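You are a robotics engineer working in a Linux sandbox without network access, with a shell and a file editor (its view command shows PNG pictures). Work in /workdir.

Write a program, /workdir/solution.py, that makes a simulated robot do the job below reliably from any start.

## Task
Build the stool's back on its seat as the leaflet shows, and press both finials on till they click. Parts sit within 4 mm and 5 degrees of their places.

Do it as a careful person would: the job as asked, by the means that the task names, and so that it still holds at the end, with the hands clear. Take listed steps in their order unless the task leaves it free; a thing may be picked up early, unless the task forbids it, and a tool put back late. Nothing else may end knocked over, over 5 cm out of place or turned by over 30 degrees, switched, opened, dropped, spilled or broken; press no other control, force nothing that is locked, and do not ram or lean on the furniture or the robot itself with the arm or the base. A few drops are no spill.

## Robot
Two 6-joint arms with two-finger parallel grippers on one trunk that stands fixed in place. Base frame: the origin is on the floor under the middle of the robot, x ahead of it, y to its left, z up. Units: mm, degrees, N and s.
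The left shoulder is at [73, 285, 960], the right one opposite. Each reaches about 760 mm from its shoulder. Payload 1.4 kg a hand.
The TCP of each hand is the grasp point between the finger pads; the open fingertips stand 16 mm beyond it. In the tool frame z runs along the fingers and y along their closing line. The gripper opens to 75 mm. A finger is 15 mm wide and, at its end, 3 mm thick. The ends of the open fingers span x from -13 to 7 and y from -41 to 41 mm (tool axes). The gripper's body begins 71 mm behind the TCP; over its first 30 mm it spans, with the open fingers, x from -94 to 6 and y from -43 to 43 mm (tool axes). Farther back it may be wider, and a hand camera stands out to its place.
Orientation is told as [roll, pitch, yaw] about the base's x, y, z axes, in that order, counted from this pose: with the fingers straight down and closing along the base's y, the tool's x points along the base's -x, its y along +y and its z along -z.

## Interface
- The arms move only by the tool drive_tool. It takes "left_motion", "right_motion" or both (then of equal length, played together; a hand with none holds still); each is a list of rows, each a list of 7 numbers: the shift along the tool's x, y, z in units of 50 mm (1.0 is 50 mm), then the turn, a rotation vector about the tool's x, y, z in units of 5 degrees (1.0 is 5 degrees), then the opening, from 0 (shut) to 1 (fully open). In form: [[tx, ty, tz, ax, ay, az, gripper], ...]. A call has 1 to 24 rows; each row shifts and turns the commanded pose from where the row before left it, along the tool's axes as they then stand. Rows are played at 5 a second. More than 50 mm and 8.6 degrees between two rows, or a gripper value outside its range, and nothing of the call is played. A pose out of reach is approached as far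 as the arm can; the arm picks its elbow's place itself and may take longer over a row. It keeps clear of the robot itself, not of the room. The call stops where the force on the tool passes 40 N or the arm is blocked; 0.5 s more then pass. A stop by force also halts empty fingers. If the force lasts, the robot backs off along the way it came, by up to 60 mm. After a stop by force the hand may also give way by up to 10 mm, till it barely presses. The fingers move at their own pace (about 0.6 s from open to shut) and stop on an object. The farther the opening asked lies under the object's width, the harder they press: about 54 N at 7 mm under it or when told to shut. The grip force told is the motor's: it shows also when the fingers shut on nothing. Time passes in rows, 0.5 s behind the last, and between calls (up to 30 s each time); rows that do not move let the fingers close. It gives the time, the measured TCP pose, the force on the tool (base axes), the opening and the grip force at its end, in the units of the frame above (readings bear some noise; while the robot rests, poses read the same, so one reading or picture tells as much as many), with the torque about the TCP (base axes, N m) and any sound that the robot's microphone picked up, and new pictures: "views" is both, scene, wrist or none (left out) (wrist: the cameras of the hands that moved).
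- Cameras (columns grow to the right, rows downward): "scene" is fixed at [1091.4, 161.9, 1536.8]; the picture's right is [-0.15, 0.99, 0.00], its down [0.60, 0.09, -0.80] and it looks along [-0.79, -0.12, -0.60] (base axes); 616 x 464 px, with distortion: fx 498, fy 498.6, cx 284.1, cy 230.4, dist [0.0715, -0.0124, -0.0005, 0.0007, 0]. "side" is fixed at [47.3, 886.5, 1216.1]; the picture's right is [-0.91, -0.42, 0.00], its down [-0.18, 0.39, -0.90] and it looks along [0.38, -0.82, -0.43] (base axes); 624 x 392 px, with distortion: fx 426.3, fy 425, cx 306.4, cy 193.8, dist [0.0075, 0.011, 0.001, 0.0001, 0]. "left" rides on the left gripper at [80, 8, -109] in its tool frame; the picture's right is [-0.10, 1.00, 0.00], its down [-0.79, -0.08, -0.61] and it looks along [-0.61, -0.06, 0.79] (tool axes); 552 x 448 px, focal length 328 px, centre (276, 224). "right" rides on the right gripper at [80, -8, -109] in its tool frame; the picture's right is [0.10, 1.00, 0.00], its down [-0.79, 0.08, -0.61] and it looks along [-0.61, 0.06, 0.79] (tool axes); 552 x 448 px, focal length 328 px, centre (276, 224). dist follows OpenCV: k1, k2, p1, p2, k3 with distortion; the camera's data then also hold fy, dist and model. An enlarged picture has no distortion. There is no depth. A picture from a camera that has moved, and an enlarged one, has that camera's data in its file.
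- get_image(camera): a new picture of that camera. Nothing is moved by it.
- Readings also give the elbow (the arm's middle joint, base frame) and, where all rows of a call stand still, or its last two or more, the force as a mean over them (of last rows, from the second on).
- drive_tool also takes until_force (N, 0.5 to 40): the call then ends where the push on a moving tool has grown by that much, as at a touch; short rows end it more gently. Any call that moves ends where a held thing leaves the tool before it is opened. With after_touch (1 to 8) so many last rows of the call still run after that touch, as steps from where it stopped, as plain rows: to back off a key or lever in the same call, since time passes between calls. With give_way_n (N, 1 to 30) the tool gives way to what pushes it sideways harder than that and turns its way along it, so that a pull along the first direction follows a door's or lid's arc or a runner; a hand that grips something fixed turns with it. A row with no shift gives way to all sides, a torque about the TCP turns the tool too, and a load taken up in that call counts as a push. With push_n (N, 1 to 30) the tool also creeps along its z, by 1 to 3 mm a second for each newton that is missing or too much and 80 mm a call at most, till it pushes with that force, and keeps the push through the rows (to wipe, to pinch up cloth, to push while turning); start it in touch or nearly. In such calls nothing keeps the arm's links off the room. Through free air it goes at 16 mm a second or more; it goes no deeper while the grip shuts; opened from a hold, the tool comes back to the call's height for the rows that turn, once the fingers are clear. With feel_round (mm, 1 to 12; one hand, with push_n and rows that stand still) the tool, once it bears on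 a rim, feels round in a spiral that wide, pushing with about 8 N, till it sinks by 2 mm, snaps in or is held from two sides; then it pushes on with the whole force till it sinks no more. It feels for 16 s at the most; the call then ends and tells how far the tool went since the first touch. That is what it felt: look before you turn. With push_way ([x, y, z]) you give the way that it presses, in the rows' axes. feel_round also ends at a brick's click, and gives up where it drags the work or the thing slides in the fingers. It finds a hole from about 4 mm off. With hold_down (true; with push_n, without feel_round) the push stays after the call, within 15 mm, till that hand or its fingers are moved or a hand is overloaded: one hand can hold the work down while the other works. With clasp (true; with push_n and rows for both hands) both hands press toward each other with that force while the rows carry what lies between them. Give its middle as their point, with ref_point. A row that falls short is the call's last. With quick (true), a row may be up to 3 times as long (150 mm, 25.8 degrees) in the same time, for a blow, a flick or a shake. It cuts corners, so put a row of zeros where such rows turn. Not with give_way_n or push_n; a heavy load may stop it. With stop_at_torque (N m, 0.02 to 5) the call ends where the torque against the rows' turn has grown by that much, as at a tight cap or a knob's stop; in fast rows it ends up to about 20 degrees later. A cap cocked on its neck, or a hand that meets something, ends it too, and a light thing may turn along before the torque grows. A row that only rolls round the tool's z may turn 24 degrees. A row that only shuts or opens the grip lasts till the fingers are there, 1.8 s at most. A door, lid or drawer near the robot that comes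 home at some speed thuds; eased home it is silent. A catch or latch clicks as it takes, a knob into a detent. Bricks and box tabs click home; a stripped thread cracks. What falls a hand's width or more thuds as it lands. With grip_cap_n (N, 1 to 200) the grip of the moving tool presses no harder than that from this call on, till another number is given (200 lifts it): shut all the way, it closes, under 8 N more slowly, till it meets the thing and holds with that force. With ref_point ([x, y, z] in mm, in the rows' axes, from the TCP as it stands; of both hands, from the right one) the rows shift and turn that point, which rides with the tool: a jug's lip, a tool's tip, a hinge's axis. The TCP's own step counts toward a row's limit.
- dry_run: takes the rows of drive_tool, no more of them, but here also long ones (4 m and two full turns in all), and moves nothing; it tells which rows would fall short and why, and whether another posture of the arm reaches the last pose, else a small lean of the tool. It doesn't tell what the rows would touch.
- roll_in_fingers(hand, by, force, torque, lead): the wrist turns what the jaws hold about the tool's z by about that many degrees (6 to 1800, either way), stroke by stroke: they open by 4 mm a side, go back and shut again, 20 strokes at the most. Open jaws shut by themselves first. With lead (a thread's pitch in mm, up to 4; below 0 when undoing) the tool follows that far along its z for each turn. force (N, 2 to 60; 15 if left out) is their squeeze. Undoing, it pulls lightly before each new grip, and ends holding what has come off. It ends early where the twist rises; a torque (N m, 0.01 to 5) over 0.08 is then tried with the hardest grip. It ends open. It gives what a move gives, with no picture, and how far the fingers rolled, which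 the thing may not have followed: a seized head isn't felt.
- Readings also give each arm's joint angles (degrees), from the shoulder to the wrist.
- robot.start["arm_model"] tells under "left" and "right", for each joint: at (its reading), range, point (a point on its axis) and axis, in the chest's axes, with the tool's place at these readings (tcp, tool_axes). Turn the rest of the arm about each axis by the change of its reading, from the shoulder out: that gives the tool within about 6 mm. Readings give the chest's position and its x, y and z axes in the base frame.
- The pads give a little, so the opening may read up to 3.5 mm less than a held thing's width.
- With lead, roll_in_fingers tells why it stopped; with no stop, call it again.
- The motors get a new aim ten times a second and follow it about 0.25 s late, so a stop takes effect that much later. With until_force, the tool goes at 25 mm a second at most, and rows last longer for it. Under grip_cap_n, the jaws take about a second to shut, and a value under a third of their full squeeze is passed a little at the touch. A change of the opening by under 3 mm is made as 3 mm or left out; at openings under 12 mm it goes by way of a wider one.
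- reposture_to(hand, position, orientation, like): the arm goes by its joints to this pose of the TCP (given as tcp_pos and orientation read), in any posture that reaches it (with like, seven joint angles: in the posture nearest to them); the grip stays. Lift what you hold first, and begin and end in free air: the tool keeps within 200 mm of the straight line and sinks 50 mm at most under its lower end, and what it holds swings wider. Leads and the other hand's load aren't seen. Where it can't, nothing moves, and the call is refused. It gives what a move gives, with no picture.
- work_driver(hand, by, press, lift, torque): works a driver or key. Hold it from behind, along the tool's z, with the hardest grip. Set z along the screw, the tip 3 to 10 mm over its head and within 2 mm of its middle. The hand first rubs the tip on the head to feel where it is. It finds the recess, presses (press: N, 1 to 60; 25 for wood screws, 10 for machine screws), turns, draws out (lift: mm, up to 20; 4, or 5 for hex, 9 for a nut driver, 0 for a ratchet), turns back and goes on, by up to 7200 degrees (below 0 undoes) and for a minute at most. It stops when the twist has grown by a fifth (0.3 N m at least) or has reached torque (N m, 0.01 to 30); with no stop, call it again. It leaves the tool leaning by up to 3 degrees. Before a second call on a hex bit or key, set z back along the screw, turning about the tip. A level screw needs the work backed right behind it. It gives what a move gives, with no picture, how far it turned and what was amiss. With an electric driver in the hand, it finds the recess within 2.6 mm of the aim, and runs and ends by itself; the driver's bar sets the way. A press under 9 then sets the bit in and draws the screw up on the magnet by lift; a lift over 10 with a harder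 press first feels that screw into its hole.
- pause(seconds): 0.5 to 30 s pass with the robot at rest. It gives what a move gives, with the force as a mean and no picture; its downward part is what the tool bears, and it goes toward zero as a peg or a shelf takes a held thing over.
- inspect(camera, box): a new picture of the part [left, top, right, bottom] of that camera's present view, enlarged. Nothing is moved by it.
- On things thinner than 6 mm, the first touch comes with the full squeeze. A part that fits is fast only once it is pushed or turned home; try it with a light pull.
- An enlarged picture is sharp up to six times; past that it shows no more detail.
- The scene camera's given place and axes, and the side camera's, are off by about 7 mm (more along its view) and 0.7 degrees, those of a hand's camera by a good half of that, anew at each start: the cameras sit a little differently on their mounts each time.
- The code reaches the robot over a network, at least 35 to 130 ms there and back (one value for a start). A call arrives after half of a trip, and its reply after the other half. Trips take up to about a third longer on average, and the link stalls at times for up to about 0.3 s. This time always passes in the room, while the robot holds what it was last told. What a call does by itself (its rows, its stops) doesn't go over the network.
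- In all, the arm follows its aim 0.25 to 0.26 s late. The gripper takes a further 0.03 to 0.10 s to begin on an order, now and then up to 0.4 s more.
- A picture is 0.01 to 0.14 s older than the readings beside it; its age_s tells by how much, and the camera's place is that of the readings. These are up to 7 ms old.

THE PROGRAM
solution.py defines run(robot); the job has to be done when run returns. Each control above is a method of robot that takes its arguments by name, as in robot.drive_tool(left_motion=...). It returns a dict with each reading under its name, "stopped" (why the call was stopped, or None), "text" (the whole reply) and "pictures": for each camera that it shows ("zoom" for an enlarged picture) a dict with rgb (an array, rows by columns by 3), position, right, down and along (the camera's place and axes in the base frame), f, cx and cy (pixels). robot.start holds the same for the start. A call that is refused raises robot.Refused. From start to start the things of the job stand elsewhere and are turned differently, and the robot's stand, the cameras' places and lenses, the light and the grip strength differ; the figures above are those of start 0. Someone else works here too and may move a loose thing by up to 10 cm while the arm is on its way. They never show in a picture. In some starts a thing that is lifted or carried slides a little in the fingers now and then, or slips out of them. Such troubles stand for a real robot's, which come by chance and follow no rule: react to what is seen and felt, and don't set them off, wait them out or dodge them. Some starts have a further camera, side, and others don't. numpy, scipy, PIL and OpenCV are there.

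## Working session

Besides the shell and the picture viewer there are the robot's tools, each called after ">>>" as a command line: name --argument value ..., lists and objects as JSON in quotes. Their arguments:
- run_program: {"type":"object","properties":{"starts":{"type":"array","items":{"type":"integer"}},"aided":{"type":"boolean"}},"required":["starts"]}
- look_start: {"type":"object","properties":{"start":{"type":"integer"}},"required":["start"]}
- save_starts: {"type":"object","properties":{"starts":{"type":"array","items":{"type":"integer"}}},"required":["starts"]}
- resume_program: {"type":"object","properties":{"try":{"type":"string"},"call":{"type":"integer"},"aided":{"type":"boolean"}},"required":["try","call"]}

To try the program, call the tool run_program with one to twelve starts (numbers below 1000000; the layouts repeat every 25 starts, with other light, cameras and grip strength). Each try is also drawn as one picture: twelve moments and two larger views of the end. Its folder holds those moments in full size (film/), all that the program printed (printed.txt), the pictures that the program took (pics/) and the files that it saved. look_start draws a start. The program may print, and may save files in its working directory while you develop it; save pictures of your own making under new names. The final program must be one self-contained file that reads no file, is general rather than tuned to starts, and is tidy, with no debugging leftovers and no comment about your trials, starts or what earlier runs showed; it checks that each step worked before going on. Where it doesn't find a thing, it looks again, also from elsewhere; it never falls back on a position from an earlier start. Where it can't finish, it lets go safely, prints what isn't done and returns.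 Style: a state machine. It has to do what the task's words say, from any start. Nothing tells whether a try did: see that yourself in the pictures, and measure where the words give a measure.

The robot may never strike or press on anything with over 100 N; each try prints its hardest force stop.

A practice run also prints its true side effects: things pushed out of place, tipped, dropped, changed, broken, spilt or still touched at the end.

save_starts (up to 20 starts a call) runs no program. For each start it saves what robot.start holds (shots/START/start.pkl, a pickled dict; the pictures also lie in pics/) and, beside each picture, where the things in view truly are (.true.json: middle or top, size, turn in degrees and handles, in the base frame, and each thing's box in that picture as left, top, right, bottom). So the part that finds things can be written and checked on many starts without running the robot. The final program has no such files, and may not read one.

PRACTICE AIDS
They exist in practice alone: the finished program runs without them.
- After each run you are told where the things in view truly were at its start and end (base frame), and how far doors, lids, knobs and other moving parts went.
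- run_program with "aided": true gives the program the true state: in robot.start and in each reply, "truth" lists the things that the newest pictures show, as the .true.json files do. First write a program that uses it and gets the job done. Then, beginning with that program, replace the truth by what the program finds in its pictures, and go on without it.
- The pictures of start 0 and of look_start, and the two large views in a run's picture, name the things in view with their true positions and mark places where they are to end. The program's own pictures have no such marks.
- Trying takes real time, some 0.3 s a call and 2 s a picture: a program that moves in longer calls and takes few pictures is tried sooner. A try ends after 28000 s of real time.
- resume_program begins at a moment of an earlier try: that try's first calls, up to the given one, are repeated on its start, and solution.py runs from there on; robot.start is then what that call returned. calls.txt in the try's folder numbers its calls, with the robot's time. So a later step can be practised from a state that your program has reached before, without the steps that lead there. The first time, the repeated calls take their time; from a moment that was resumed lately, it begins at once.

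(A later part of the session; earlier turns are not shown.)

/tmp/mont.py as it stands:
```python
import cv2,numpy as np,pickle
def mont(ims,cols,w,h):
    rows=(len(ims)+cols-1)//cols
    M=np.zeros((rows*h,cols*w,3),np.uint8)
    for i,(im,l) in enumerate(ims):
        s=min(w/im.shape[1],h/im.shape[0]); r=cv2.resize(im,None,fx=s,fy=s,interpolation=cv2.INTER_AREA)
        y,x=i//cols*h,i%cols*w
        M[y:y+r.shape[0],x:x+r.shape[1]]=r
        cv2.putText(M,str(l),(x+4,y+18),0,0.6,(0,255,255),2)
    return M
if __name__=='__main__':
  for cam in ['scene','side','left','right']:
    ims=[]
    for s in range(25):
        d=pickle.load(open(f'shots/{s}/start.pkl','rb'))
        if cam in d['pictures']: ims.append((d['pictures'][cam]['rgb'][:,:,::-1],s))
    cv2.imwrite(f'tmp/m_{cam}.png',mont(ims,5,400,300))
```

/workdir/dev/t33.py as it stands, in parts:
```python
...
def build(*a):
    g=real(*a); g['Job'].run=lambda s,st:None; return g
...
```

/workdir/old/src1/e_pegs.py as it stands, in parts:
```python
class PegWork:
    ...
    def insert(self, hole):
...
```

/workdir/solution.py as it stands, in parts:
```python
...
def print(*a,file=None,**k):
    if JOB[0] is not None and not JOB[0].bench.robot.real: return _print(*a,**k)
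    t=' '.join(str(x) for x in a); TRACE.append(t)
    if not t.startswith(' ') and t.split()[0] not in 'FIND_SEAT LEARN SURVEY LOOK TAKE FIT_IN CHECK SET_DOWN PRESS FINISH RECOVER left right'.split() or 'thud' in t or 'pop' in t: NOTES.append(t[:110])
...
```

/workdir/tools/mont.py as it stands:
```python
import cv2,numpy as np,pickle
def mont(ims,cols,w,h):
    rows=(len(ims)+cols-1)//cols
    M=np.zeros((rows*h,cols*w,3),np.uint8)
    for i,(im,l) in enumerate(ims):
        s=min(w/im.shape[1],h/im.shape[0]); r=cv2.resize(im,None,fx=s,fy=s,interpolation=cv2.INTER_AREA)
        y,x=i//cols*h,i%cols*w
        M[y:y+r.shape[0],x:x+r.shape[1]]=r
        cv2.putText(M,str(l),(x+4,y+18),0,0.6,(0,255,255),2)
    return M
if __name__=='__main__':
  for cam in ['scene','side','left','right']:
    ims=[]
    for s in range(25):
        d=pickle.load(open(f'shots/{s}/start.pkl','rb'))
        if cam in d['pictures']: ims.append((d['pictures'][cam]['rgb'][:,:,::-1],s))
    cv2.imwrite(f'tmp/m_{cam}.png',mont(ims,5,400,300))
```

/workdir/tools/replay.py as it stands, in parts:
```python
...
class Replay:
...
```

>>> run_program --starts '[4,5,20,107,108,109,110,111,112,114,115,116]' --aided true

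```text
start 4: the program ran to its end; ended at 1248 s after 489 calls; force stops 0; side effects: none; picture: runs/024_start4/film.png
truly, at the start (base frame, mm): back post middle [575.0, -290.0, 842.0], turned -90.0 degrees; spindle middle [505.0, -150.0, 827.0], turned -90.0 degrees; spindle middle [435.0, -220.0, 827.0], turned -90.0 degrees; spindle middle [505.0, -220.0, 827.0], turned -90.0 degrees; spindle middle [505.0, -290.0, 827.0], turned -90.0 degrees; spindle middle [575.0, -220.0, 827.0], turned -90.0 degrees; spindle middle [435.0, -150.0, 827.0], turned -90.0 degrees; back post middle [575.0, -150.0, 842.0], turned -90.0 degrees; back rail middle [440.0, 503.0, 756.0], turned -49.0 degrees; ball finial middle [444.0, -101.0, 754.0], turned 126.0 degrees; ball finial middle [336.0, -176.0, 754.0], turned 83.0 degrees; stool seat middle [458.0, 100.0, 754.0], turned -90.0 degrees
truly, at the end (base frame, mm): back post middle [500.0, -22.0, 845.0], turned -56.0 degrees; spindle middle [565.0, 36.0, 830.0], turned -78.0 degrees; spindle middle [580.0, 122.0, 830.0], turned -46.0 degrees; spindle middle [580.0, 78.0, 830.0], turned -34.0 degrees; spindle middle [565.0, 164.0, 830.0], turned -36.0 degrees; spindle middle [537.0, 1.0, 830.0], turned -70.0 degrees; spindle middle [537.0, 199.0, 830.0], turned -68.0 degrees; back post middle [500.0, 222.0, 845.0], turned -56.0 degrees; back rail middle [539.0, 100.0, 914.0], turned -90.0 degrees; ball finial middle [500.0, 222.0, 949.0], turned -8.0 degrees; ball finial middle [500.0, -22.0, 949.0], turned -151.0 degrees; stool seat middle [458.0, 100.0, 754.0], turned -90.0 degrees
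the rail is not seen in front of the hand | the rail does not sit right | END #489 t=1248 placed 11

start 5: the program ran to its end; ended at 1253 s after 545 calls; force stops 1, the hardest at 48 N; side effects: none; picture: runs/024_start5/film.png
truly, at the start (base frame, mm): back post middle [475.0, -340.0, 842.0], turned -90.0 degrees; spindle middle [405.0, -200.0, 827.0], turned -90.0 degrees; spindle middle [335.0, -270.0, 827.0], turned -90.0 degrees; spindle middle [405.0, -270.0, 827.0], turned -90.0 degrees; spindle middle [405.0, -340.0, 827.0], turned -90.0 degrees; spindle middle [475.0, -270.0, 827.0], turned -90.0 degrees; spindle middle [335.0, -200.0, 827.0], turned -90.0 degrees; back post middle [475.0, -200.0, 842.0], turned -90.0 degrees; back rail middle [430.0, 371.0, 756.0], turned -36.0 degrees; ball finial middle [557.0, -10.0, 754.0], turned 156.0 degrees; ball finial middle [210.0, -198.0, 754.0], turned -105.0 degrees; stool seat middle [358.0, 50.0, 754.0], turned -90.0 degrees
truly, at the end (base frame, mm): back post middle [400.0, -73.0, 845.0], turned -51.0 degrees; spindle middle [466.0, 113.0, 830.0], turned 10.0 degrees; spindle middle [481.0, 27.0, 830.0], turned -4.0 degrees; spindle middle [466.0, -15.0, 830.0], turned -38.0 degrees; spindle middle [481.0, 72.0, 830.0], turned -35.0 degrees; spindle middle [438.0, -50.0, 830.0], turned -59.0 degrees; spindle middle [438.0, 148.0, 830.0], turned -94.0 degrees; back post middle [400.0, 172.0, 845.0], turned -72.0 degrees; back rail middle [439.0, 49.0, 914.0], turned -90.0 degrees; ball finial middle [400.0, 172.0, 949.0], turned 70.0 degrees; ball finial middle [400.0, -73.0, 949.0], turned 33.0 degrees; stool seat middle [358.0, 49.0, 754.0], turned -90.0 degrees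; leaflet middle [721.0, 444.0, 873.0], turned -87.0 degrees
the right arm cannot reach the place | the finial does not click | STOPPED 172 stopped in row 8 (left hand): the force on the tool passed its limit at 48 N (the readings are fro | the left arm was stopped: stopped in row 8 (left hand): the force on the tool passed its limit at 48 N (the re | END #545 t=1253 placed 11

start 20: the program ran to its end; ended at 1071 s after 454 calls; force stops 0; side effects: none; picture: runs/024_start20/film.png
truly, at the start (base frame, mm): back post middle [575.0, -290.0, 842.0], turned -90.0 degrees; spindle middle [505.0, -150.0, 827.0], turned -90.0 degrees; spindle middle [435.0, -220.0, 827.0], turned -90.0 degrees; spindle middle [505.0, -220.0, 827.0], turned -90.0 degrees; spindle middle [505.0, -290.0, 827.0], turned -90.0 degrees; spindle middle [575.0, -220.0, 827.0], turned -90.0 degrees; spindle middle [435.0, -150.0, 827.0], turned -90.0 degrees; back post middle [575.0, -150.0, 842.0], turned -90.0 degrees; back rail middle [436.0, 493.0, 756.0], turned 69.0 degrees; ball finial middle [736.0, -256.0, 754.0], turned 121.0 degrees; ball finial middle [366.0, -336.0, 754.0], turned -136.0 degrees; stool seat middle [458.0, 100.0, 754.0], turned -90.0 degrees
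truly, at the end (base frame, mm): back post middle [498.0, -23.0, 845.0], turned -60.0 degrees; spindle middle [564.0, 34.0, 830.0], turned -64.0 degrees; spindle middle [565.0, 163.0, 830.0], turned -30.0 degrees; spindle middle [579.0, 76.0, 830.0], turned -48.0 degrees; spindle middle [580.0, 121.0, 830.0], turned -58.0 degrees; spindle middle [536.0, 0.0, 830.0], turned -69.0 degrees; spindle middle [537.0, 198.0, 830.0], turned -44.0 degrees; back post middle [500.0, 221.0, 845.0], turned -61.0 degrees; back rail middle [538.0, 99.0, 914.0], turned -90.0 degrees; ball finial middle [798.0, -224.0, 754.0], turned 151.0 degrees; ball finial middle [500.0, 221.0, 949.0], turned -86.0 degrees; stool seat middle [457.0, 99.0, 754.0], turned -90.0 degrees
the finial was not gripped | no way was found to move a finial | no way was found to move a finial | no way was found to move a finial | no way was found to move a finial | no way was found to move a finial | no way was found to move a finial | the finial is not where it was | SEARCH #425 t=999  | no way was found to move a finial | the finial is not where it was | SEARCH #435 t=1022  | no way was found to move a finial | no way was found to move a finial | no way was found to move a finial | the finial is not where it was | GIVE_UP #452 t=1067  | not done: right finial | END #454 t=1071 placed 10

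start 107: the program ran to its end; ended at 1000 s after 430 calls; force stops 0; side effects: none; picture: runs/024_start107/film.png
truly, at the start (base frame, mm): back post middle [525.0, -290.0, 842.0], turned -90.0 degrees; spindle middle [455.0, -150.0, 827.0], turned -90.0 degrees; spindle middle [385.0, -220.0, 827.0], turned -90.0 degrees; spindle middle [455.0, -220.0, 827.0], turned -90.0 degrees; spindle middle [455.0, -290.0, 827.0], turned -90.0 degrees; spindle middle [525.0, -220.0, 827.0], turned -90.0 degrees; spindle middle [385.0, -150.0, 827.0], turned -90.0 degrees; back post middle [525.0, -150.0, 842.0], turned -90.0 degrees; back rail middle [392.0, 428.0, 756.0], turned 172.0 degrees; ball finial middle [470.0, -417.0, 754.0], turned -144.0 degrees; ball finial middle [620.0, -3.0, 754.0], turned 55.0 degrees; stool seat middle [408.0, 100.0, 754.0], turned -90.0 degrees
truly, at the end (base frame, mm): back post middle [450.0, -22.0, 845.0], turned -56.0 degrees; spindle middle [515.0, 36.0, 830.0], turned -76.0 degrees; spindle middle [530.0, 122.0, 830.0], turned -2.0 degrees; spindle middle [530.0, 78.0, 830.0], turned -51.0 degrees; spindle middle [515.0, 164.0, 830.0], turned -41.0 degrees; spindle middle [487.0, 1.0, 830.0], turned -62.0 degrees; spindle middle [487.0, 199.0, 830.0], turned -51.0 degrees; back post middle [450.0, 222.0, 845.0], turned -56.0 degrees; back rail middle [489.0, 100.0, 914.0], turned -90.0 degrees; ball finial middle [450.0, 222.0, 949.0], turned -70.0 degrees; ball finial middle [450.0, -23.0, 949.0], turned -82.0 degrees; stool seat middle [408.0, 100.0, 754.0], turned -90.0 degrees
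END #430 t=1000 placed 11

start 108: the program ran to its end; ended at 1745 s after 786 calls; force stops 0; side effects: ws finial0 on the floor; picture: runs/024_start108/film.png
truly, at the start (base frame, mm): back post middle [625.0, -440.0, 842.0], turned -90.0 degrees; spindle middle [555.0, -300.0, 827.0], turned -90.0 degrees; spindle middle [485.0, -370.0, 827.0], turned -90.0 degrees; spindle middle [555.0, -370.0, 827.0], turned -90.0 degrees; spindle middle [555.0, -440.0, 827.0], turned -90.0 degrees; spindle middle [625.0, -370.0, 827.0], turned -90.0 degrees; spindle middle [485.0, -300.0, 827.0], turned -90.0 degrees; back post middle [625.0, -300.0, 842.0], turned -90.0 degrees; back rail middle [487.0, 306.0, 756.0], turned 130.0 degrees; ball finial middle [436.0, -314.0, 754.0], turned 160.0 degrees; ball finial middle [336.0, -304.0, 754.0], turned 57.0 degrees; stool seat middle [508.0, -50.0, 754.0], turned -90.0 degrees
truly, at the end (base frame, mm): back post middle [550.0, -172.0, 845.0], turned -57.0 degrees; spindle middle [631.0, -27.0, 830.0], turned -25.0 degrees; spindle middle [616.0, 15.0, 830.0], turned -28.0 degrees; spindle middle [631.0, -72.0, 830.0], turned -34.0 degrees; spindle middle [616.0, -114.0, 830.0], turned -48.0 degrees; spindle middle [588.0, -149.0, 830.0], turned -67.0 degrees; spindle middle [588.0, 49.0, 830.0], turned -59.0 degrees; back post middle [550.0, 73.0, 845.0], turned -79.0 degrees; back rail middle [589.0, -49.0, 914.0], turned -90.0 degrees; ball finial middle [309.0, -256.0, 14.0], turned 35.0 degrees; ball finial middle [550.0, -172.0, 949.0], turned -165.0 degrees
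 SEARCH #673 t=1524  | SEARCH #676 t=1529  | SEARCH #679 t=1536  | SEARCH #682 t=1542  | SEARCH #688 t=1556  | SEARCH #691 t=1562  | SEARCH #694 t=1570  | SEARCH #697 t=1576  | SEARCH #700 t=1581  | SEARCH #703 t=1588  | SEARCH #706 t=1594  | SEARCH #709 t=1599  | SEARCH #712 t=1606  | SEARCH #715 t=1613  | SEARCH #718 t=1620  | SEARCH #721 t=1627  | SEARCH #724 t=1633  | SEARCH #727 t=1638  | SEARCH #730 t=1644  | SEARCH #733 t=1648  | SEARCH #736 t=1653  | SEARCH #739 t=1658  | SEARCH #742 t=1661  | SEARCH #745 t=1667  | SEARCH #748 t=1672  | SEARCH #754 t=1684  | SEARCH #757 t=1690  | SEARCH #760 t=1695  | SEARCH #763 t=1701  | SEARCH #766 t=1707  | SEARCH #769 t=1713  | SEARCH #772 t=1718  | SEARCH #775 t=1722  | SEARCH #778 t=1728  | the right arm has not arrived | SEARCH #782 t=1737  | a finial was not found | GIVE_UP #782 t=1737  | not done: left finial | END #786 t=1745 placed 10

start 109: the program ran to its end; ended at 1215 s after 526 calls; force stops 0; side effects: none; picture: runs/024_start109/film.png
truly, at the start (base frame, mm): back post middle [525.0, -290.0, 842.0], turned -90.0 degrees; spindle middle [455.0, -150.0, 827.0], turned -90.0 degrees; spindle middle [385.0, -220.0, 827.0], turned -90.0 degrees; spindle middle [455.0, -220.0, 827.0], turned -90.0 degrees; spindle middle [455.0, -290.0, 827.0], turned -90.0 degrees; spindle middle [525.0, -220.0, 827.0], turned -90.0 degrees; spindle middle [385.0, -150.0, 827.0], turned -90.0 degrees; back post middle [525.0, -150.0, 842.0], turned -90.0 degrees; back rail middle [388.0, 466.0, 756.0], turned -97.0 degrees; ball finial middle [603.0, -206.0, 754.0], turned 69.0 degrees; ball finial middle [603.0, -381.0, 754.0], turned 15.0 degrees; stool seat middle [407.0, 100.0, 754.0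], turned -90.0 degrees
truly, at the end (base frame, mm): back post middle [449.0, -23.0, 845.0], turned -57.0 degrees; spindle middle [530.0, 121.0, 830.0], turned -101.0 degrees; spindle middle [530.0, 77.0, 830.0], turned -19.0 degrees; spindle middle [515.0, 35.0, 830.0], turned -62.0 degrees; spindle middle [515.0, 163.0, 830.0], turned -51.0 degrees; spindle middle [487.0, 0.0, 830.0], turned -68.0 degrees; spindle middle [488.0, 198.0, 830.0], turned -52.0 degrees; back post middle [450.0, 222.0, 845.0], turned -57.0 degrees; back rail middle [489.0, 99.0, 914.0], turned -90.0 degrees; ball finial middle [449.0, -23.0, 949.0], turned -85.0 degrees; ball finial middle [450.0, 222.0, 949.0], turned -17.0 degrees; stool seat middle [407.0, 100.0, 754.0], turned -90.0 degrees; leaflet middle [699.0, 505.0, 873.0], turned -103.0 degrees
the spindle 4 does not go in | the spindle cannot be put there as it is held | END #526 t=1215 placed 11

start 110: the program ran to its end; ended at 2014 s after 759 calls; force stops 0; side effects: none; picture: runs/024_start110/film.png
truly, at the start (base frame, mm): back post middle [575.0, -340.0, 842.0], turned -90.0 degrees; spindle middle [505.0, -200.0, 827.0], turned -90.0 degrees; spindle middle [435.0, -270.0, 827.0], turned -90.0 degrees; spindle middle [505.0, -270.0, 827.0], turned -90.0 degrees; spindle middle [505.0, -340.0, 827.0], turned -90.0 degrees; spindle middle [575.0, -270.0, 827.0], turned -90.0 degrees; spindle middle [435.0, -200.0, 827.0], turned -90.0 degrees; back post middle [575.0, -200.0, 842.0], turned -90.0 degrees; back rail middle [505.0, 364.0, 756.0], turned 166.0 degrees; ball finial middle [663.0, -455.0, 754.0], turned 136.0 degrees; ball finial middle [336.0, -181.0, 754.0],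 turned 66.0 degrees; stool seat middle [458.0, 50.0, 754.0], turned -90.0 degrees
truly, at the end (base frame, mm): back post middle [500.0, 172.0, 845.0], turned -80.0 degrees; spindle middle [565.0, -14.0, 830.0], turned -66.0 degrees; spindle middle [580.0, 72.0, 830.0], turned -36.0 degrees; spindle middle [580.0, 28.0, 830.0], turned -49.0 degrees; spindle middle [565.0, 114.0, 830.0], turned -34.0 degrees; spindle middle [537.0, -49.0, 830.0], turned -67.0 degrees; spindle middle [537.0, 149.0, 830.0], turned -66.0 degrees; back post middle [500.0, -72.0, 845.0], turned -78.0 degrees; back rail middle [539.0, 50.0, 914.0], turned -90.0 degrees; ball finial middle [500.0, 172.0, 949.0], turned 130.0 degrees; ball finial middle [500.0, -72.0, 949.0], turned 82.0 degrees; stool seat middle [458.0, 50.0, 754.0], turned -90.0 degrees
the left arm cannot reach the place | the left arm cannot reach the place | the left arm cannot reach along the way | the finial cannot be put there as it is held | the right arm cannot reach the place | the right finial does not go in | the finial is not seen in front of the hand | the finial is not where it was | SEARCH #618 t=1631  | the right arm cannot reach the place | STOPPED 670 stopped in row 5 (right hand): the arm was blocked; the commanded pose is now the measured one | the finial does not click | the hand does not get to the finial | END #759 t=2014 placed 11

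start 111: the program did not end by itself; ended at 99 s after 64 calls; force stops 0; side effects: none; picture: runs/024_start111/film.png
truly, at the start (base frame, mm): back post middle [575.0, -290.0, 842.0], turned -90.0 degrees; spindle middle [505.0, -150.0, 827.0], turned -90.0 degrees; spindle middle [435.0, -220.0, 827.0], turned -90.0 degrees; spindle middle [505.0, -220.0, 827.0], turned -90.0 degrees; spindle middle [505.0, -290.0, 827.0], turned -90.0 degrees; spindle middle [575.0, -220.0, 827.0], turned -90.0 degrees; spindle middle [435.0, -150.0, 827.0], turned -90.0 degrees; back post middle [575.0, -150.0, 842.0], turned -90.0 degrees; back rail middle [506.0, 460.0, 756.0], turned 62.0 degrees; ball finial middle [344.0, -97.0, 754.0], turned 144.0 degrees; ball finial middle [707.0, -106.0, 754.0], turned -47.0 degrees; stool seat middle [457.0, 100.0, 754.0], turned -90.0 degrees
truly, at the end (base frame, mm): back post middle [575.0, -290.0, 842.0], turned -90.0 degrees; spindle middle [505.0, -150.0, 827.0], turned -90.0 degrees; spindle middle [435.0, -220.0, 827.0], turned -90.0 degrees; spindle middle [505.0, -220.0, 827.0], turned -90.0 degrees; spindle middle [505.0, -290.0, 827.0], turned -90.0 degrees; spindle middle [575.0, -220.0, 827.0], turned -90.0 degrees; spindle middle [435.0, -150.0, 827.0], turned -90.0 degrees; back post middle [575.0, -150.0, 842.0], turned -90.0 degrees; back rail middle [506.0, 460.0, 756.0], turned 62.0 degrees; ball finial middle [344.0, -97.0, 754.0], turned 144.0 degrees; ball finial middle [707.0, -106.0, 754.0], turned -47.0 degrees; stool seat middle [457.0, 100.0, 754.0], turned -90.0 degrees

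start 112: the program ran to its end; ended at 948 s after 459 calls; force stops 0; side effects: none; picture: runs/024_start112/film.png
truly, at the start (base frame, mm): back post middle [575.0, -440.0, 842.0], turned -90.0 degrees; spindle middle [505.0, -300.0, 827.0], turned -90.0 degrees; spindle middle [435.0, -370.0, 827.0], turned -90.0 degrees; spindle middle [505.0, -370.0, 827.0], turned -90.0 degrees; spindle middle [505.0, -440.0, 827.0], turned -90.0 degrees; spindle middle [575.0, -370.0, 827.0], turned -90.0 degrees; spindle middle [435.0, -300.0, 827.0], turned -90.0 degrees; back post middle [575.0, -300.0, 842.0], turned -90.0 degrees; back rail middle [452.0, 319.0, 756.0], turned -49.0 degrees; ball finial middle [302.0, -522.0, 754.0], turned -147.0 degrees; ball finial middle [684.0, -465.0, 754.0], turned 178.0 degrees; stool seat middle [458.0, -50.0, 754.0], turned -90.0 degrees
truly, at the end (base frame, mm): back post middle [499.0, -172.0, 845.0], turned -62.0 degrees; spindle middle [580.0, -73.0, 830.0], turned -39.0 degrees; spindle middle [535.0, 52.0, 830.0], turned -33.0 degrees; spindle middle [565.0, -115.0, 830.0], turned -44.0 degrees; spindle middle [568.0, 12.0, 830.0], turned -11.0 degrees; spindle middle [537.0, -149.0, 830.0], turned -65.0 degrees; spindle middle [580.0, -28.0, 830.0], turned 0.0 degrees; back post middle [500.0, 72.0, 845.0], turned -81.0 degrees; back rail middle [537.0, 89.0, 780.0], turned -109.0 degrees; ball finial middle [302.0, -522.0, 754.0], turned -147.0 degrees; ball finial middle [684.0, -465.0, 754.0], turned 178.0 degrees; stool seat middle [457.0, -50.0, 754.0], turned -90.0 degrees
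31 t=701  | SEARCH #334 t=707  | SEARCH #337 t=712  | SEARCH #340 t=719  | SEARCH #343 t=725  | SEARCH #346 t=732  | SEARCH #349 t=736  | SEARCH #352 t=741  | SEARCH #355 t=747  | SEARCH #358 t=754  | SEARCH #361 t=760  | SEARCH #364 t=766  | SEARCH #367 t=773  | SEARCH #370 t=780  | SEARCH #373 t=785  | SEARCH #376 t=792  | the rail is not seen in front of the hand | the rail is not seen in front of the hand | the rail is not seen in front of the hand | the rail is not seen in front of the hand | the rail is not seen in front of the hand | the rail is not seen in front of the hand | the rail is not seen in front of the hand | the rail is not seen in front of the hand | the rail is not seen in front of the hand | the rail is not seen in front of the hand | the rail is not seen in front of the hand | GIVE_UP #455 t=938  | not done: rail, left finial, right finial | END #459 t=948 placed 8

start 114: the program ran to its end; ended at 971 s after 425 calls; force stops 0; side effects: none; picture: runs/024_start114/film.png
truly, at the start (base frame, mm): back post middle [575.0, -340.0, 842.0], turned -90.0 degrees; spindle middle [505.0, -200.0, 827.0], turned -90.0 degrees; spindle middle [435.0, -270.0, 827.0], turned -90.0 degrees; spindle middle [505.0, -270.0, 827.0], turned -90.0 degrees; spindle middle [505.0, -340.0, 827.0], turned -90.0 degrees; spindle middle [575.0, -270.0, 827.0], turned -90.0 degrees; spindle middle [435.0, -200.0, 827.0], turned -90.0 degrees; back post middle [575.0, -200.0, 842.0], turned -90.0 degrees; back rail middle [476.0, 375.0, 756.0], turned -143.0 degrees; ball finial middle [651.0, -44.0, 754.0], turned -7.0 degrees; ball finial middle [368.0, -159.0, 754.0], turned -56.0 degrees; stool seat middle [458.0, 50.0, 754.0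], turned -90.0 degrees
truly, at the end (base frame, mm): back post middle [500.0, 172.0, 845.0], turned -73.0 degrees; spindle middle [565.0, -14.0, 830.0], turned -66.0 degrees; spindle middle [580.0, 72.0, 830.0], turned -12.0 degrees; spindle middle [580.0, 28.0, 830.0], turned -34.0 degrees; spindle middle [565.0, 114.0, 830.0], turned -37.0 degrees; spindle middle [537.0, -49.0, 830.0], turned -66.0 degrees; spindle middle [537.0, 149.0, 830.0], turned -56.0 degrees; back post middle [500.0, -72.0, 845.0], turned -77.0 degrees; back rail middle [539.0, 50.0, 914.0], turned -90.0 degrees; ball finial middle [500.0, 172.0, 949.0], turned 166.0 degrees; ball finial middle [500.0, -72.0, 949.0], turned -79.0 degrees; stool seat middle [458.0, 50.0, 754.0], turned -90.0 degrees
STOPPED 382 stopped in row 16 (left hand): the held thing left the tool; the commanded pose is now the measure | the left arm was stopped: stopped in row 16 (left hand): the held thing left the tool; the commanded pose is n | SEARCH #385 t=878  | END #425 t=971 placed 11

start 115: the program did not end by itself; ended at 104 s after 64 calls; force stops 0; side effects: none; picture: runs/024_start115/film.png
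truly, at the start (base frame, mm): back post middle [525.0, -440.0, 842.0], turned -90.0 degrees; spindle middle [455.0, -300.0, 827.0], turned -90.0 degrees; spindle middle [385.0, -370.0, 827.0], turned -90.0 degrees; spindle middle [455.0, -370.0, 827.0], turned -90.0 degrees; spindle middle [455.0, -440.0, 827.0], turned -90.0 degrees; spindle middle [525.0, -370.0, 827.0], turned -90.0 degrees; spindle middle [385.0, -300.0, 827.0], turned -90.0 degrees; back post middle [525.0, -300.0, 842.0], turned -90.0 degrees; back rail middle [418.0, 314.0, 756.0], turned -55.0 degrees; ball finial middle [623.0, -438.0, 754.0], turned -21.0 degrees; ball finial middle [299.0, -423.0, 754.0], turned 114.0 degrees; stool seat middle [408.0, -50.0, 754.0], turned -90.0 degrees
truly, at the end (base frame, mm): back post middle [525.0, -440.0, 842.0], turned -90.0 degrees; spindle middle [455.0, -300.0, 827.0], turned -90.0 degrees; spindle middle [385.0, -370.0, 827.0], turned -90.0 degrees; spindle middle [455.0, -370.0, 827.0], turned -90.0 degrees; spindle middle [455.0, -440.0, 827.0], turned -90.0 degrees; spindle middle [525.0, -370.0, 827.0], turned -90.0 degrees; spindle middle [385.0, -300.0, 827.0], turned -90.0 degrees; back post middle [525.0, -300.0, 842.0], turned -90.0 degrees; back rail middle [418.0, 314.0, 756.0], turned -55.0 degrees; ball finial middle [623.0, -438.0, 754.0], turned -21.0 degrees; ball finial middle [299.0, -423.0, 754.0], turned 114.0 degrees; stool seat middle [408.0, -50.0, 754.0], turned -90.0 degrees

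start 116: the program ran to its end; ended at 1004 s after 430 calls; force stops 0; side effects: none; picture: runs/024_start116/film.png
truly, at the start (base frame, mm): back post middle [525.0, -390.0, 842.0], turned -90.0 degrees; spindle middle [455.0, -250.0, 827.0], turned -90.0 degrees; spindle middle [385.0, -320.0, 827.0], turned -90.0 degrees; spindle middle [455.0, -320.0, 827.0], turned -90.0 degrees; spindle middle [455.0, -390.0, 827.0], turned -90.0 degrees; spindle middle [525.0, -320.0, 827.0], turned -90.0 degrees; spindle middle [385.0, -250.0, 827.0], turned -90.0 degrees; back post middle [525.0, -250.0, 842.0], turned -90.0 degrees; back rail middle [374.0, 322.0, 756.0], turned -143.0 degrees; ball finial middle [299.0, -260.0, 754.0], turned -123.0 degrees; ball finial middle [662.0, -382.0, 754.0], turned -111.0 degrees; stool seat middle [408.0, 0.0, 754.0], turned -90.0 degrees
truly, at the end (base frame, mm): back post middle [450.0, -122.0, 845.0], turned -55.0 degrees; spindle middle [530.0, 22.0, 830.0], turned -16.0 degrees; spindle middle [530.0, -22.0, 830.0], turned -1.0 degrees; spindle middle [515.0, -64.0, 830.0], turned -44.0 degrees; spindle middle [488.0, 99.0, 830.0], turned -44.0 degrees; spindle middle [487.0, -99.0, 830.0], turned -59.0 degrees; spindle middle [515.0, 64.0, 830.0], turned 22.0 degrees; back post middle [450.0, 122.0, 845.0], turned -90.0 degrees; back rail middle [489.0, 0.0, 914.0], turned -90.0 degrees; ball finial middle [450.0, -123.0, 949.0], turned 43.0 degrees; ball finial middle [450.0, 122.0, 949.0], turned -116.0 degrees; leaflet middle [684.0, 405.0, 873.0], turned -91.0 degrees
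END #430 t=1004 placed 11
```

```bash
cd /workdir; ls runs/024_start111; cat runs/024_start111/printed.txt | tail; tail -4 runs/024_start111/calls.txt | cut -c1-300; cat runs/024_start115/printed.txt | tail -5;  tail -3 runs/024_start115/calls.txt | cut -c1-300; cat runs/024_start111/trace.txt | cut -c1-200 | tail
```

```text
calls.txt
film
film.png
pics
printed.txt
solution.py
61 93.4 s get_image
62 97.2 s drive_tool
63 98.8 s pause
64 98.8 s get_image
62 101.8 s drive_tool
63 103.4 s pause
64 103.5 s get_imagecat: runs/024_start111/trace.txt: No such file or directory
```

```bash
cd /workdir && cat tools/rp.py; ls runs/024_start111/pics | tail -5; head -5 runs/024_start111/calls.txt; grep -n 'SURVEY\|TAKE' runs/024_start107/trace.txt | head -3
```

```text
import sys,time
sys.path.insert(0,'/workdir/tools')
from replay import *
from mont import mont
def build(*files):
    g={}; exec(compile(''.join(open(f).read() for f in files),'sol','exec'),g); return g
def draw(v,pts=None,col=(0,255,0),img=None,r=1):
    im=np.ascontiguousarray(v.rgb[:,:,::-1]).copy() if img is None else img
    if pts is not None and len(pts):
        for u in v.pixels(np.asarray(pts).reshape(-1,3)):
            if np.isfinite(u).all() and abs(u).max()<5000: cv2.circle(im,tuple((u*16).astype(int).tolist()),int(16*r),col,1,cv2.LINE_AA,4)
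    return im
def side_on(v,P,z0,z1,half=22,k=6,axis=(0,0,1)):
    P=np.array(P,float); a=np.array(axis,float); e=np.cross(a,v.camera[:3,3]-P); e/=np.linalg.norm(e)
    z,s=np.meshgrid(np.arange(z1,z0,-1/k),np.arange(-half,half,1/k),indexing='ij')
    im=np.ascontiguousarray(v.sample(v.rgb,v.pixels(P+z[...,None]*a+s[...,None]*e))[:,:,::-1])
    for zz in range(int(np.ceil(z0/10)*10),int(z1),10):
        y=min(int((z1-zz)*k),len(im)-1); im[y,::4]=(0,255,0); cv2.putText(im,str(zz),(0,y-2),0,.4,(0,255,255),1)
    for ss in range(-20,21,5): im[::4,min(int((ss+half)*k),im.shape[1]-1)]=(255,0,0) if ss else (0,0,255)
    return im
def outline(g,v,part,pose,img=None,col=(0,255,0),r=0.8):
    p,n=part.outline(g['place'](g['inverse'](pose)@v.camera)); return draw(v,g['apply'](pose,p),col,img,r)
072_right.png
076_right.json
076_right.png
080_right.json
080_right.png
1 1.9 s drive_tool
2 3.4 s pause
3 3.5 s get_image
4 6.7 s drive_tool
5 8.3 s pause
5:SURVEY #43 t=68 
8:TAKE #64 t=102 left spindle no. 5 at [ -21.  -253.6   60.6] cost 5 tilt 54 head -52 -> spindle 6
22:TAKE #95 t=202 right spindle no. 6 at [  49.  -393.9   60.6] cost 7 tilt 58 head 0 -> spindle 5
```

```bash
cd /workdir && cat tools/replay.py; cat > dev/t34.py <<'E'
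import sys,glob,resource,time; sys.path.insert(0,'/workdir/tools')
from fits import *
D=glob.glob(f'/workdir/runs/{sys.argv[1]}*')[0]
g=build(D+'/solution.py'); R=Replay(D,int(sys.argv[2]))
def timed(name):
    f=g[name]
    def w(*a,**k):
        t=time.process_time(); r=f(*a,**k); print(name,getattr(a[0],'name',''),'%.1f s'%(time.process_time()-t),resource.getrusage(0).ru_maxrss//1024,'MB',len(r[0]) if name=='likely_poses' else ''); return r
    g[name]=w
for n in('find_pegs','find_lying','find_red_blocks','likely_poses'): timed(n)
t=time.process_time()
try: g['run'](R)
except End as e: print(e)
print(time.process_time()-t,resource.getrusage(0).ru_maxrss//1024)
E
OMP_NUM_THREADS=1 python dev/t34.py 024_start107 65 2>&1 | cut -c1-150 | tail -50; free -m; cat /sys/fs/cgroup/memory.max 2>/dev/null
```

```text
import pickle,glob,cv2,numpy as np
class End(BaseException): pass
class Replay:
    replay=True
    class Refused(Exception): pass
    def __init__(s,D,upto=10**9):
        s.log=pickle.load(open(D+'/log.pkl','rb')); s.n=0; s.upto=upto; s.D=D
        num=lambda f:int(f.split('/')[-1].split('_')[0])
        fs={c:sorted(glob.glob(f'{D}/pics/*_{c}.png'),key=num) for c in('left','right','zoom','scene','side')}
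        need={c:sum(c in e.get('reply',{}).get('pictures',{}) for e in s.log) for c in fs}
        for c in fs: fs[c]=[None]*(need[c]-len(fs[c]))+fs[c][max(0,len(fs[c])-need[c]):]
        for e in s.log:
            for c,p in e.get('reply',{}).get('pictures',{}).items(): p['file']=fs[c].pop(0)
        s.start=s.reply(0)
    def reply(s,n):
        r=dict(s.log[n]['reply']); r['pictures']={c:dict(p,rgb=np.ascontiguousarray(cv2.imread(p['file'])[:,:,::-1]) if p['file'] else None) for c,p in r['pictures'].items()}; return r
    def __getattr__(s,name):
        def call(**kw):
            s.n+=1
            if s.n>=len(s.log) or s.n>s.upto: raise End('end of log')
            if s.log[s.n]['name']!=name: raise End(f'diverged at {s.n}: {name} vs {s.log[s.n]["name"]}')
            if 'refused' in s.log[s.n]: raise s.Refused(s.log[s.n]['refused'])
            return s.reply(s.n)
        return call
FIND_SEAT #0 t=0 
LEARN #3 t=3 
left 7 zero [-0.2  0.2  0.2  1.8  0.  -1.6] foot [-336.9  200.6  192.1] lens [-4.8 -2.4  4.5 -0.  -0.6  0.2] sag [-0.3 -0.2  0.2] white [112.2 101.3  
right 6 zero [-0.9  0.1  0.1 -2.  -0.6  1.1] foot [-357.7 -400.8  193.3] lens [ 1.2 -0.4 -3.2 -0.2 -0.   0.1] sag [-0.  -0.4  0.1] white [111.8 103.  
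SURVEY #43 t=68 
find_red_blocks  0.9 s 278 MB 
find_red_blocks  0.5 s 309 MB 
find_pegs  3.9 s 309 MB 
likely_poses rail 1.2 s 420 MB 1193
likely_poses rail 1.1 s 455 MB 2335
likely_poses rail 1.1 s 476 MB 1778
likely_poses rail 0.3 s 476 MB 376
likely_poses rail 0.6 s 476 MB 1122
likely_poses rail 2.0 s 498 MB 10393
likely_poses rail 0.3 s 498 MB 228
find_lying rail 7.4 s 498 MB 
likely_poses finial 0.2 s 498 MB 987
likely_poses finial 0.1 s 498 MB 810
likely_poses finial 0.1 s 498 MB 1153
likely_poses finial 0.1 s 498 MB 1031
likely_poses finial 0.2 s 498 MB 733
likely_poses finial 0.1 s 498 MB 1856
likely_poses finial 0.1 s 498 MB 1502
likely_poses finial 0.1 s 498 MB 530
likely_poses finial 0.1 s 498 MB 885
likely_poses finial 0.1 s 498 MB 487
likely_poses finial 0.1 s 498 MB 564
likely_poses finial 0.1 s 498 MB 1060
likely_poses finial 0.1 s 498 MB 823
likely_poses finial 0.1 s 498 MB 422
likely_poses finial 0.1 s 498 MB 573
likely_poses finial 0.2 s 498 MB 647
likely_poses finial 0.1 s 498 MB 154
likely_poses finial 0.1 s 498 MB 490
likely_poses finial 0.1 s 498 MB 424
likely_poses finial 0.1 s 498 MB 203
find_lying finial 10.3 s 498 MB 
  boxes [('block 0', -46.0, -419.0, 145.0, -229.0), ('block 1', -95.0, -178.0, -32.0, -169.0)]
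   pos [ 120.3 -393.7] pos [ 119.7 -253.7] spi [ 119.1 -323.9] spi [ -20.8 -323.4] spi [ -21.  -253.6] spi [  49.  -393.9] spi [  49.1 -253.6] spi [  
TAKE #64 t=102 left spindle no. 5 at [ -21.  -253.6   60.6] cost 5 tilt 54 head -52 -> spindle 6

end of log
30.667746899999997 498
               total        used        free      shared  buff/cache   available
Mem:            3984         342        3463          13         406        3642
Swap:              0           0           0
```

>>> run_program --starts '[111,115]' --aided true

```text
start 111: the program ran to its end; ended at 100 s after 67 calls; force stops 0; side effects: none; picture: runs/025_start111/film.png
truly, at the start (base frame, mm): back post middle [575.0, -290.0, 842.0], turned -90.0 degrees; spindle middle [505.0, -150.0, 827.0], turned -90.0 degrees; spindle middle [435.0, -220.0, 827.0], turned -90.0 degrees; spindle middle [505.0, -220.0, 827.0], turned -90.0 degrees; spindle middle [505.0, -290.0, 827.0], turned -90.0 degrees; spindle middle [575.0, -220.0, 827.0], turned -90.0 degrees; spindle middle [435.0, -150.0, 827.0], turned -90.0 degrees; back post middle [575.0, -150.0, 842.0], turned -90.0 degrees; back rail middle [506.0, 460.0, 756.0], turned 62.0 degrees; ball finial middle [344.0, -97.0, 754.0], turned 144.0 degrees; ball finial middle [707.0, -106.0, 754.0], turned -47.0 degrees; stool seat middle [457.0, 100.0, 754.0], turned -90.0 degrees
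truly, at the end (base frame, mm): back post middle [575.0, -290.0, 842.0], turned -90.0 degrees; spindle middle [505.0, -150.0, 827.0], turned -90.0 degrees; spindle middle [435.0, -220.0, 827.0], turned -90.0 degrees; spindle middle [505.0, -220.0, 827.0], turned -90.0 degrees; spindle middle [505.0, -290.0, 827.0], turned -90.0 degrees; spindle middle [575.0, -220.0, 827.0], turned -90.0 degrees; spindle middle [435.0, -150.0, 827.0], turned -90.0 degrees; back post middle [575.0, -150.0, 842.0], turned -90.0 degrees; back rail middle [506.0, 460.0, 756.0], turned 62.0 degrees; ball finial middle [344.0, -97.0, 754.0], turned 144.0 degrees; ball finial middle [707.0, -106.0, 754.0], turned -47.0 degrees; stool seat middle [457.0, 100.0, 754.0], turned -90.0 degrees
END #67 t=99 placed 0

start 115: the program ran to its end; ended at 98 s after 64 calls; force stops 0; side effects: none; picture: runs/025_start115/film.png
truly, at the start (base frame, mm): back post middle [525.0, -440.0, 842.0], turned -90.0 degrees; spindle middle [455.0, -300.0, 827.0], turned -90.0 degrees; spindle middle [385.0, -370.0, 827.0], turned -90.0 degrees; spindle middle [455.0, -370.0, 827.0], turned -90.0 degrees; spindle middle [455.0, -440.0, 827.0], turned -90.0 degrees; spindle middle [525.0, -370.0, 827.0], turned -90.0 degrees; spindle middle [385.0, -300.0, 827.0], turned -90.0 degrees; back post middle [525.0, -300.0, 842.0], turned -90.0 degrees; back rail middle [418.0, 314.0, 756.0], turned -55.0 degrees; ball finial middle [623.0, -438.0, 754.0], turned -21.0 degrees; ball finial middle [299.0, -423.0, 754.0], turned 114.0 degrees; stool seat middle [408.0, -50.0, 754.0], turned -90.0 degrees
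truly, at the end (base frame, mm): back post middle [525.0, -440.0, 842.0], turned -90.0 degrees; spindle middle [455.0, -300.0, 827.0], turned -90.0 degrees; spindle middle [385.0, -370.0, 827.0], turned -90.0 degrees; spindle middle [455.0, -370.0, 827.0], turned -90.0 degrees; spindle middle [455.0, -440.0, 827.0], turned -90.0 degrees; spindle middle [525.0, -370.0, 827.0], turned -90.0 degrees; spindle middle [385.0, -300.0, 827.0], turned -90.0 degrees; back post middle [525.0, -300.0, 842.0], turned -90.0 degrees; back rail middle [418.0, 314.0, 756.0], turned -55.0 degrees; ball finial middle [623.0, -438.0, 754.0], turned -21.0 degrees; ball finial middle [299.0, -423.0, 754.0], turned 114.0 degrees; stool seat middle [408.0, -50.0, 754.0], turned -90.0 degrees
END #64 t=98 placed 0
```

```bash
cd /workdir && head -22 runs/025_start111/progress.txt | cut -c1-900; tail -2 runs/025_start111/progress.txt; grep -v 'likely_poses finial' runs/025_start115/progress.txt | tail -14; diff <(cut -d' ' -f1-4 runs/025_start115/calls.txt) <(cut -d' ' -f1-4 runs/024_start115/calls.txt) | head -8; ls -la --time-style=full-iso runs/024_start*/printed.txt | cut -c30-
```

```text
[('RLIMIT_AS', (-1, -1)), ('RLIMIT_CORE', (0, -1)), ('RLIMIT_CPU', (-1, -1)), ('RLIMIT_DATA', (-1, -1)), ('RLIMIT_FSIZE', (-1, -1)), ('RLIMIT_MEMLOCK', (8388608, 8388608)), ('RLIMIT_MSGQUEUE', (819200, 819200)), ('RLIMIT_NICE', (0, 0)), ('RLIMIT_NOFILE', (20000, 20000)), ('RLIMIT_NPROC', (15853, 15853)), ('RLIMIT_OFILE', (20000, 20000)), ('RLIMIT_RSS', (-1, -1)), ('RLIMIT_RTPRIO', (0, 0)), ('RLIMIT_RTTIME', (-1, -1)), ('RLIMIT_SIGPENDING', (15853, 15853)), ('RLIMIT_STACK', (8388608, -1))]
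[Errno 2] No such file or directory: '/sys/fs/cgroup/memory.max'
/sys/fs/cgroup/memory/memory.limit_in_bytes 9223372036854771712

MemFree:         3522044 kB
MemAvailable:    3687196 kB
Buffer
cpus 2 2
find_red_blocks  2.0 s 2.0 286 MB 
find_red_blocks  0.6 s 0.6 309 MB 
find_pegs  4.5 s 4.4 309 MB 
likely_poses rail 1.3 s 1.3 435 MB 1805
likely_poses rail 1.1 s 1.1 466 MB 2544
likely_poses rail 0.8 s 0.9 466 MB 1616
likely_poses rail 0.3 s 0.3 466 MB 270
likely_poses rail 0.6 s 0.6 466 MB 1087
likely_poses rail 3.0 s 3.1 502 MB 8519
likely_poses rail 0.3 s 0.3 502 MB 211
find_lying rail 8.4 s 8.6 502 MB 
likely_poses finial 0.1 s 0.1 502 MB 978
likely_poses finial 0.1 s 0.1 502 MB 649
likely_poses finial 0.1 s 0.1 502 MB 174
find_lying finial 13.2 s 13.4 502 MB 
Buffer
cpus 2 2
find_red_blocks  1.4 s 1.4 272 MB 
find_red_blocks  0.7 s 0.7 302 MB 
find_pegs  5.0 s 5.0 303 MB 
likely_poses rail 2.2 s 2.3 484 MB 2704
likely_poses rail 0.7 s 0.7 484 MB 1569
likely_poses rail 0.5 s 0.5 484 MB 713
likely_poses rail 0.3 s 0.3 484 MB 126
likely_poses rail 0.5 s 0.5 484 MB 489
likely_poses rail 2.1 s 2.1 506 MB 3311
likely_poses rail 0.3 s 0.3 506 MB 307
find_lying rail 7.4 s 7.6 506 MB 
find_lying finial 14.0 s 14.3 506 MB 
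1,64c1,64
< 1 1.9 s drive_tool
< 2 3.5 s pause
< 3 3.6 s get_image
< 4 6.1 s drive_tool
< 5 7.7 s pause
< 6 9.8 s drive_tool
< 7 11.4 s pause
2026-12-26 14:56:45.551699220 +0000 runs/024_start107/printed.txt
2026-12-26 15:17:33.218006147 +0000 runs/024_start108/printed.txt
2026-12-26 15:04:32.658106985 +0000 runs/024_start109/printed.txt
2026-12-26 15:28:06.141839614 +0000 runs/024_start110/printed.txt
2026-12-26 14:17:49.394920635 +0000 runs/024_start111/printed.txt
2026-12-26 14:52:49.757949822 +0000 runs/024_start112/printed.txt
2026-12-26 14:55:25.248942277 +0000 runs/024_start114/printed.txt
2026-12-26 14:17:53.257082256 +0000 runs/024_start115/printed.txt
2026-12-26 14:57:25.448006156 +0000 runs/024_start116/printed.txt
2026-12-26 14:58:31.724337815 +0000 runs/024_start20/printed.txt
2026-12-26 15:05:52.300243618 +0000 runs/024_start4/printed.txt
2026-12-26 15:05:19.782033958 +0000 runs/024_start5/printed.txt
```

```bash
cd /workdir && sed -n '/TAKE.*rail/,$p' runs/024_start112/trace.txt | grep -v SEARCH | cut -c1-170 | head -42
```

```text
TAKE #300 t=631 left rail no. 9 at [  2.2 377.5 -12.9] cost 8 tilt 39 head -19 -> rail
   fit rail #303 l [-68.6 317.3 -29.2] moved [-3.6 -2.1 -1.1] lean 0.6@8 yaw 40.9 q 0.90
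   approach left 2 miss [-0.4  0.5 -0.5] bias [ 0.2 -0.  -0.1 -0.3  0.2 -0. ]
FIT_IN #308 t=650 
STOPPED 311 stopped in row 16 (left hand): the held thing left the tool; the commanded pose is now the measured one
  SOUND 311 heard thud
the left arm was stopped: stopped in row 16 (left hand): the held thing left the tool; the commanded pose is now the measured one
RECOVER #311 t=660 
LOOK #379 t=799 
   fit rail #382 l [ 14.8 159.2 -28.3] moved [-4.1  1.2 -0.9] lean 0.4@94 yaw -13.0 q 0.83
TAKE #382 t=807 left rail no. 12 at [101.1 139.4 -12.1] cost 10 tilt 35 head -57 -> rail
   fit rail #385 l [ 11.2 155.5 -31.7] moved [-3.7 -4.1 -3.3] lean 0.6@96 yaw -13.3 q 0.42
the rail is not seen in front of the hand
RECOVER #385 t=811 
LOOK #386 t=813 
   fit rail #389 l [ 17.7 160.2 -27.6] moved [3.  1.4 0.8] lean 0.5@99 yaw -12.7 q 0.82
TAKE #389 t=818 left rail no. 12 at [104.1 140.8 -11.3] cost 20 tilt 30 head -52 -> rail
   fit rail #392 l [  9.  158.1 -29.7] moved [-9.4 -4.7 -1.5] lean 1.0@112 yaw -14.5 q 0.50
the rail is not seen in front of the hand
RECOVER #392 t=823 
LOOK #393 t=825 
   fit rail #396 l [ 17.5 160.1 -27.8] moved [-0.1 -0.  -0.2] lean 0.5@101 yaw -12.7 q 0.81
TAKE #396 t=829 left rail no. 12 at [103.9 140.8 -11.5] cost 30 tilt 35 head -57 -> rail
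   fit rail #399 l [  6.8 159.1 -30.1] moved [-11.9  -4.9  -1.4] lean 1.1@120 yaw -15.4 q 0.44
the rail is not seen in front of the hand
RECOVER #399 t=835 
LOOK #400 t=836 
   fit rail #403 l [ 14.7 159.7 -26.8] moved [-3.1 -1.3  1.2] lean 0.9@98 yaw -13.3 q 0.81
TAKE #403 t=841 left rail no. 12 at [100.9 139.4 -10.3] cost 40 tilt 35 head -58 -> rail
   fit rail #406 l [  9.1 156.9 -28.7] moved [-5.9 -3.7 -1.4] lean 1.3@105 yaw -14.0 q 0.45
the rail is not seen in front of the hand
RECOVER #406 t=846 
LOOK #407 t=848 
   fit rail #410 l [ 18.3 160.3 -27.2] moved [ 3.9  1.6 -0.6] lean 0.9@89 yaw -12.8 q 0.80
TAKE #410 t=852 left rail no. 12 at [104.8 141.  -10.9] cost 51 tilt 40 head -57 -> rail
   fit rail #413 l [  8.2 155.7 -30.2] moved [-10.9  -7.4  -2.7] lean 1.2@94 yaw -14.7 q 0.44
the rail is not seen in front of the hand
RECOVER #413 t=860 
LOOK #414 t=862 
   fit rail #417 l [ 16.4 160.8 -26.8] moved [-2.1 -0.2  0.5] lean 0.9@92 yaw -13.2 q 0.82
TAKE #417 t=867 left rail no. 12 at [102.6 140.8 -10.4] cost 60 tilt 30 head -53 -> rail
   fit rail #420 l [ 11.6 154.9 -28.3] moved [-4.8 -5.4 -1.1] lean 1.3@102 yaw -12.9 q 0.48
```

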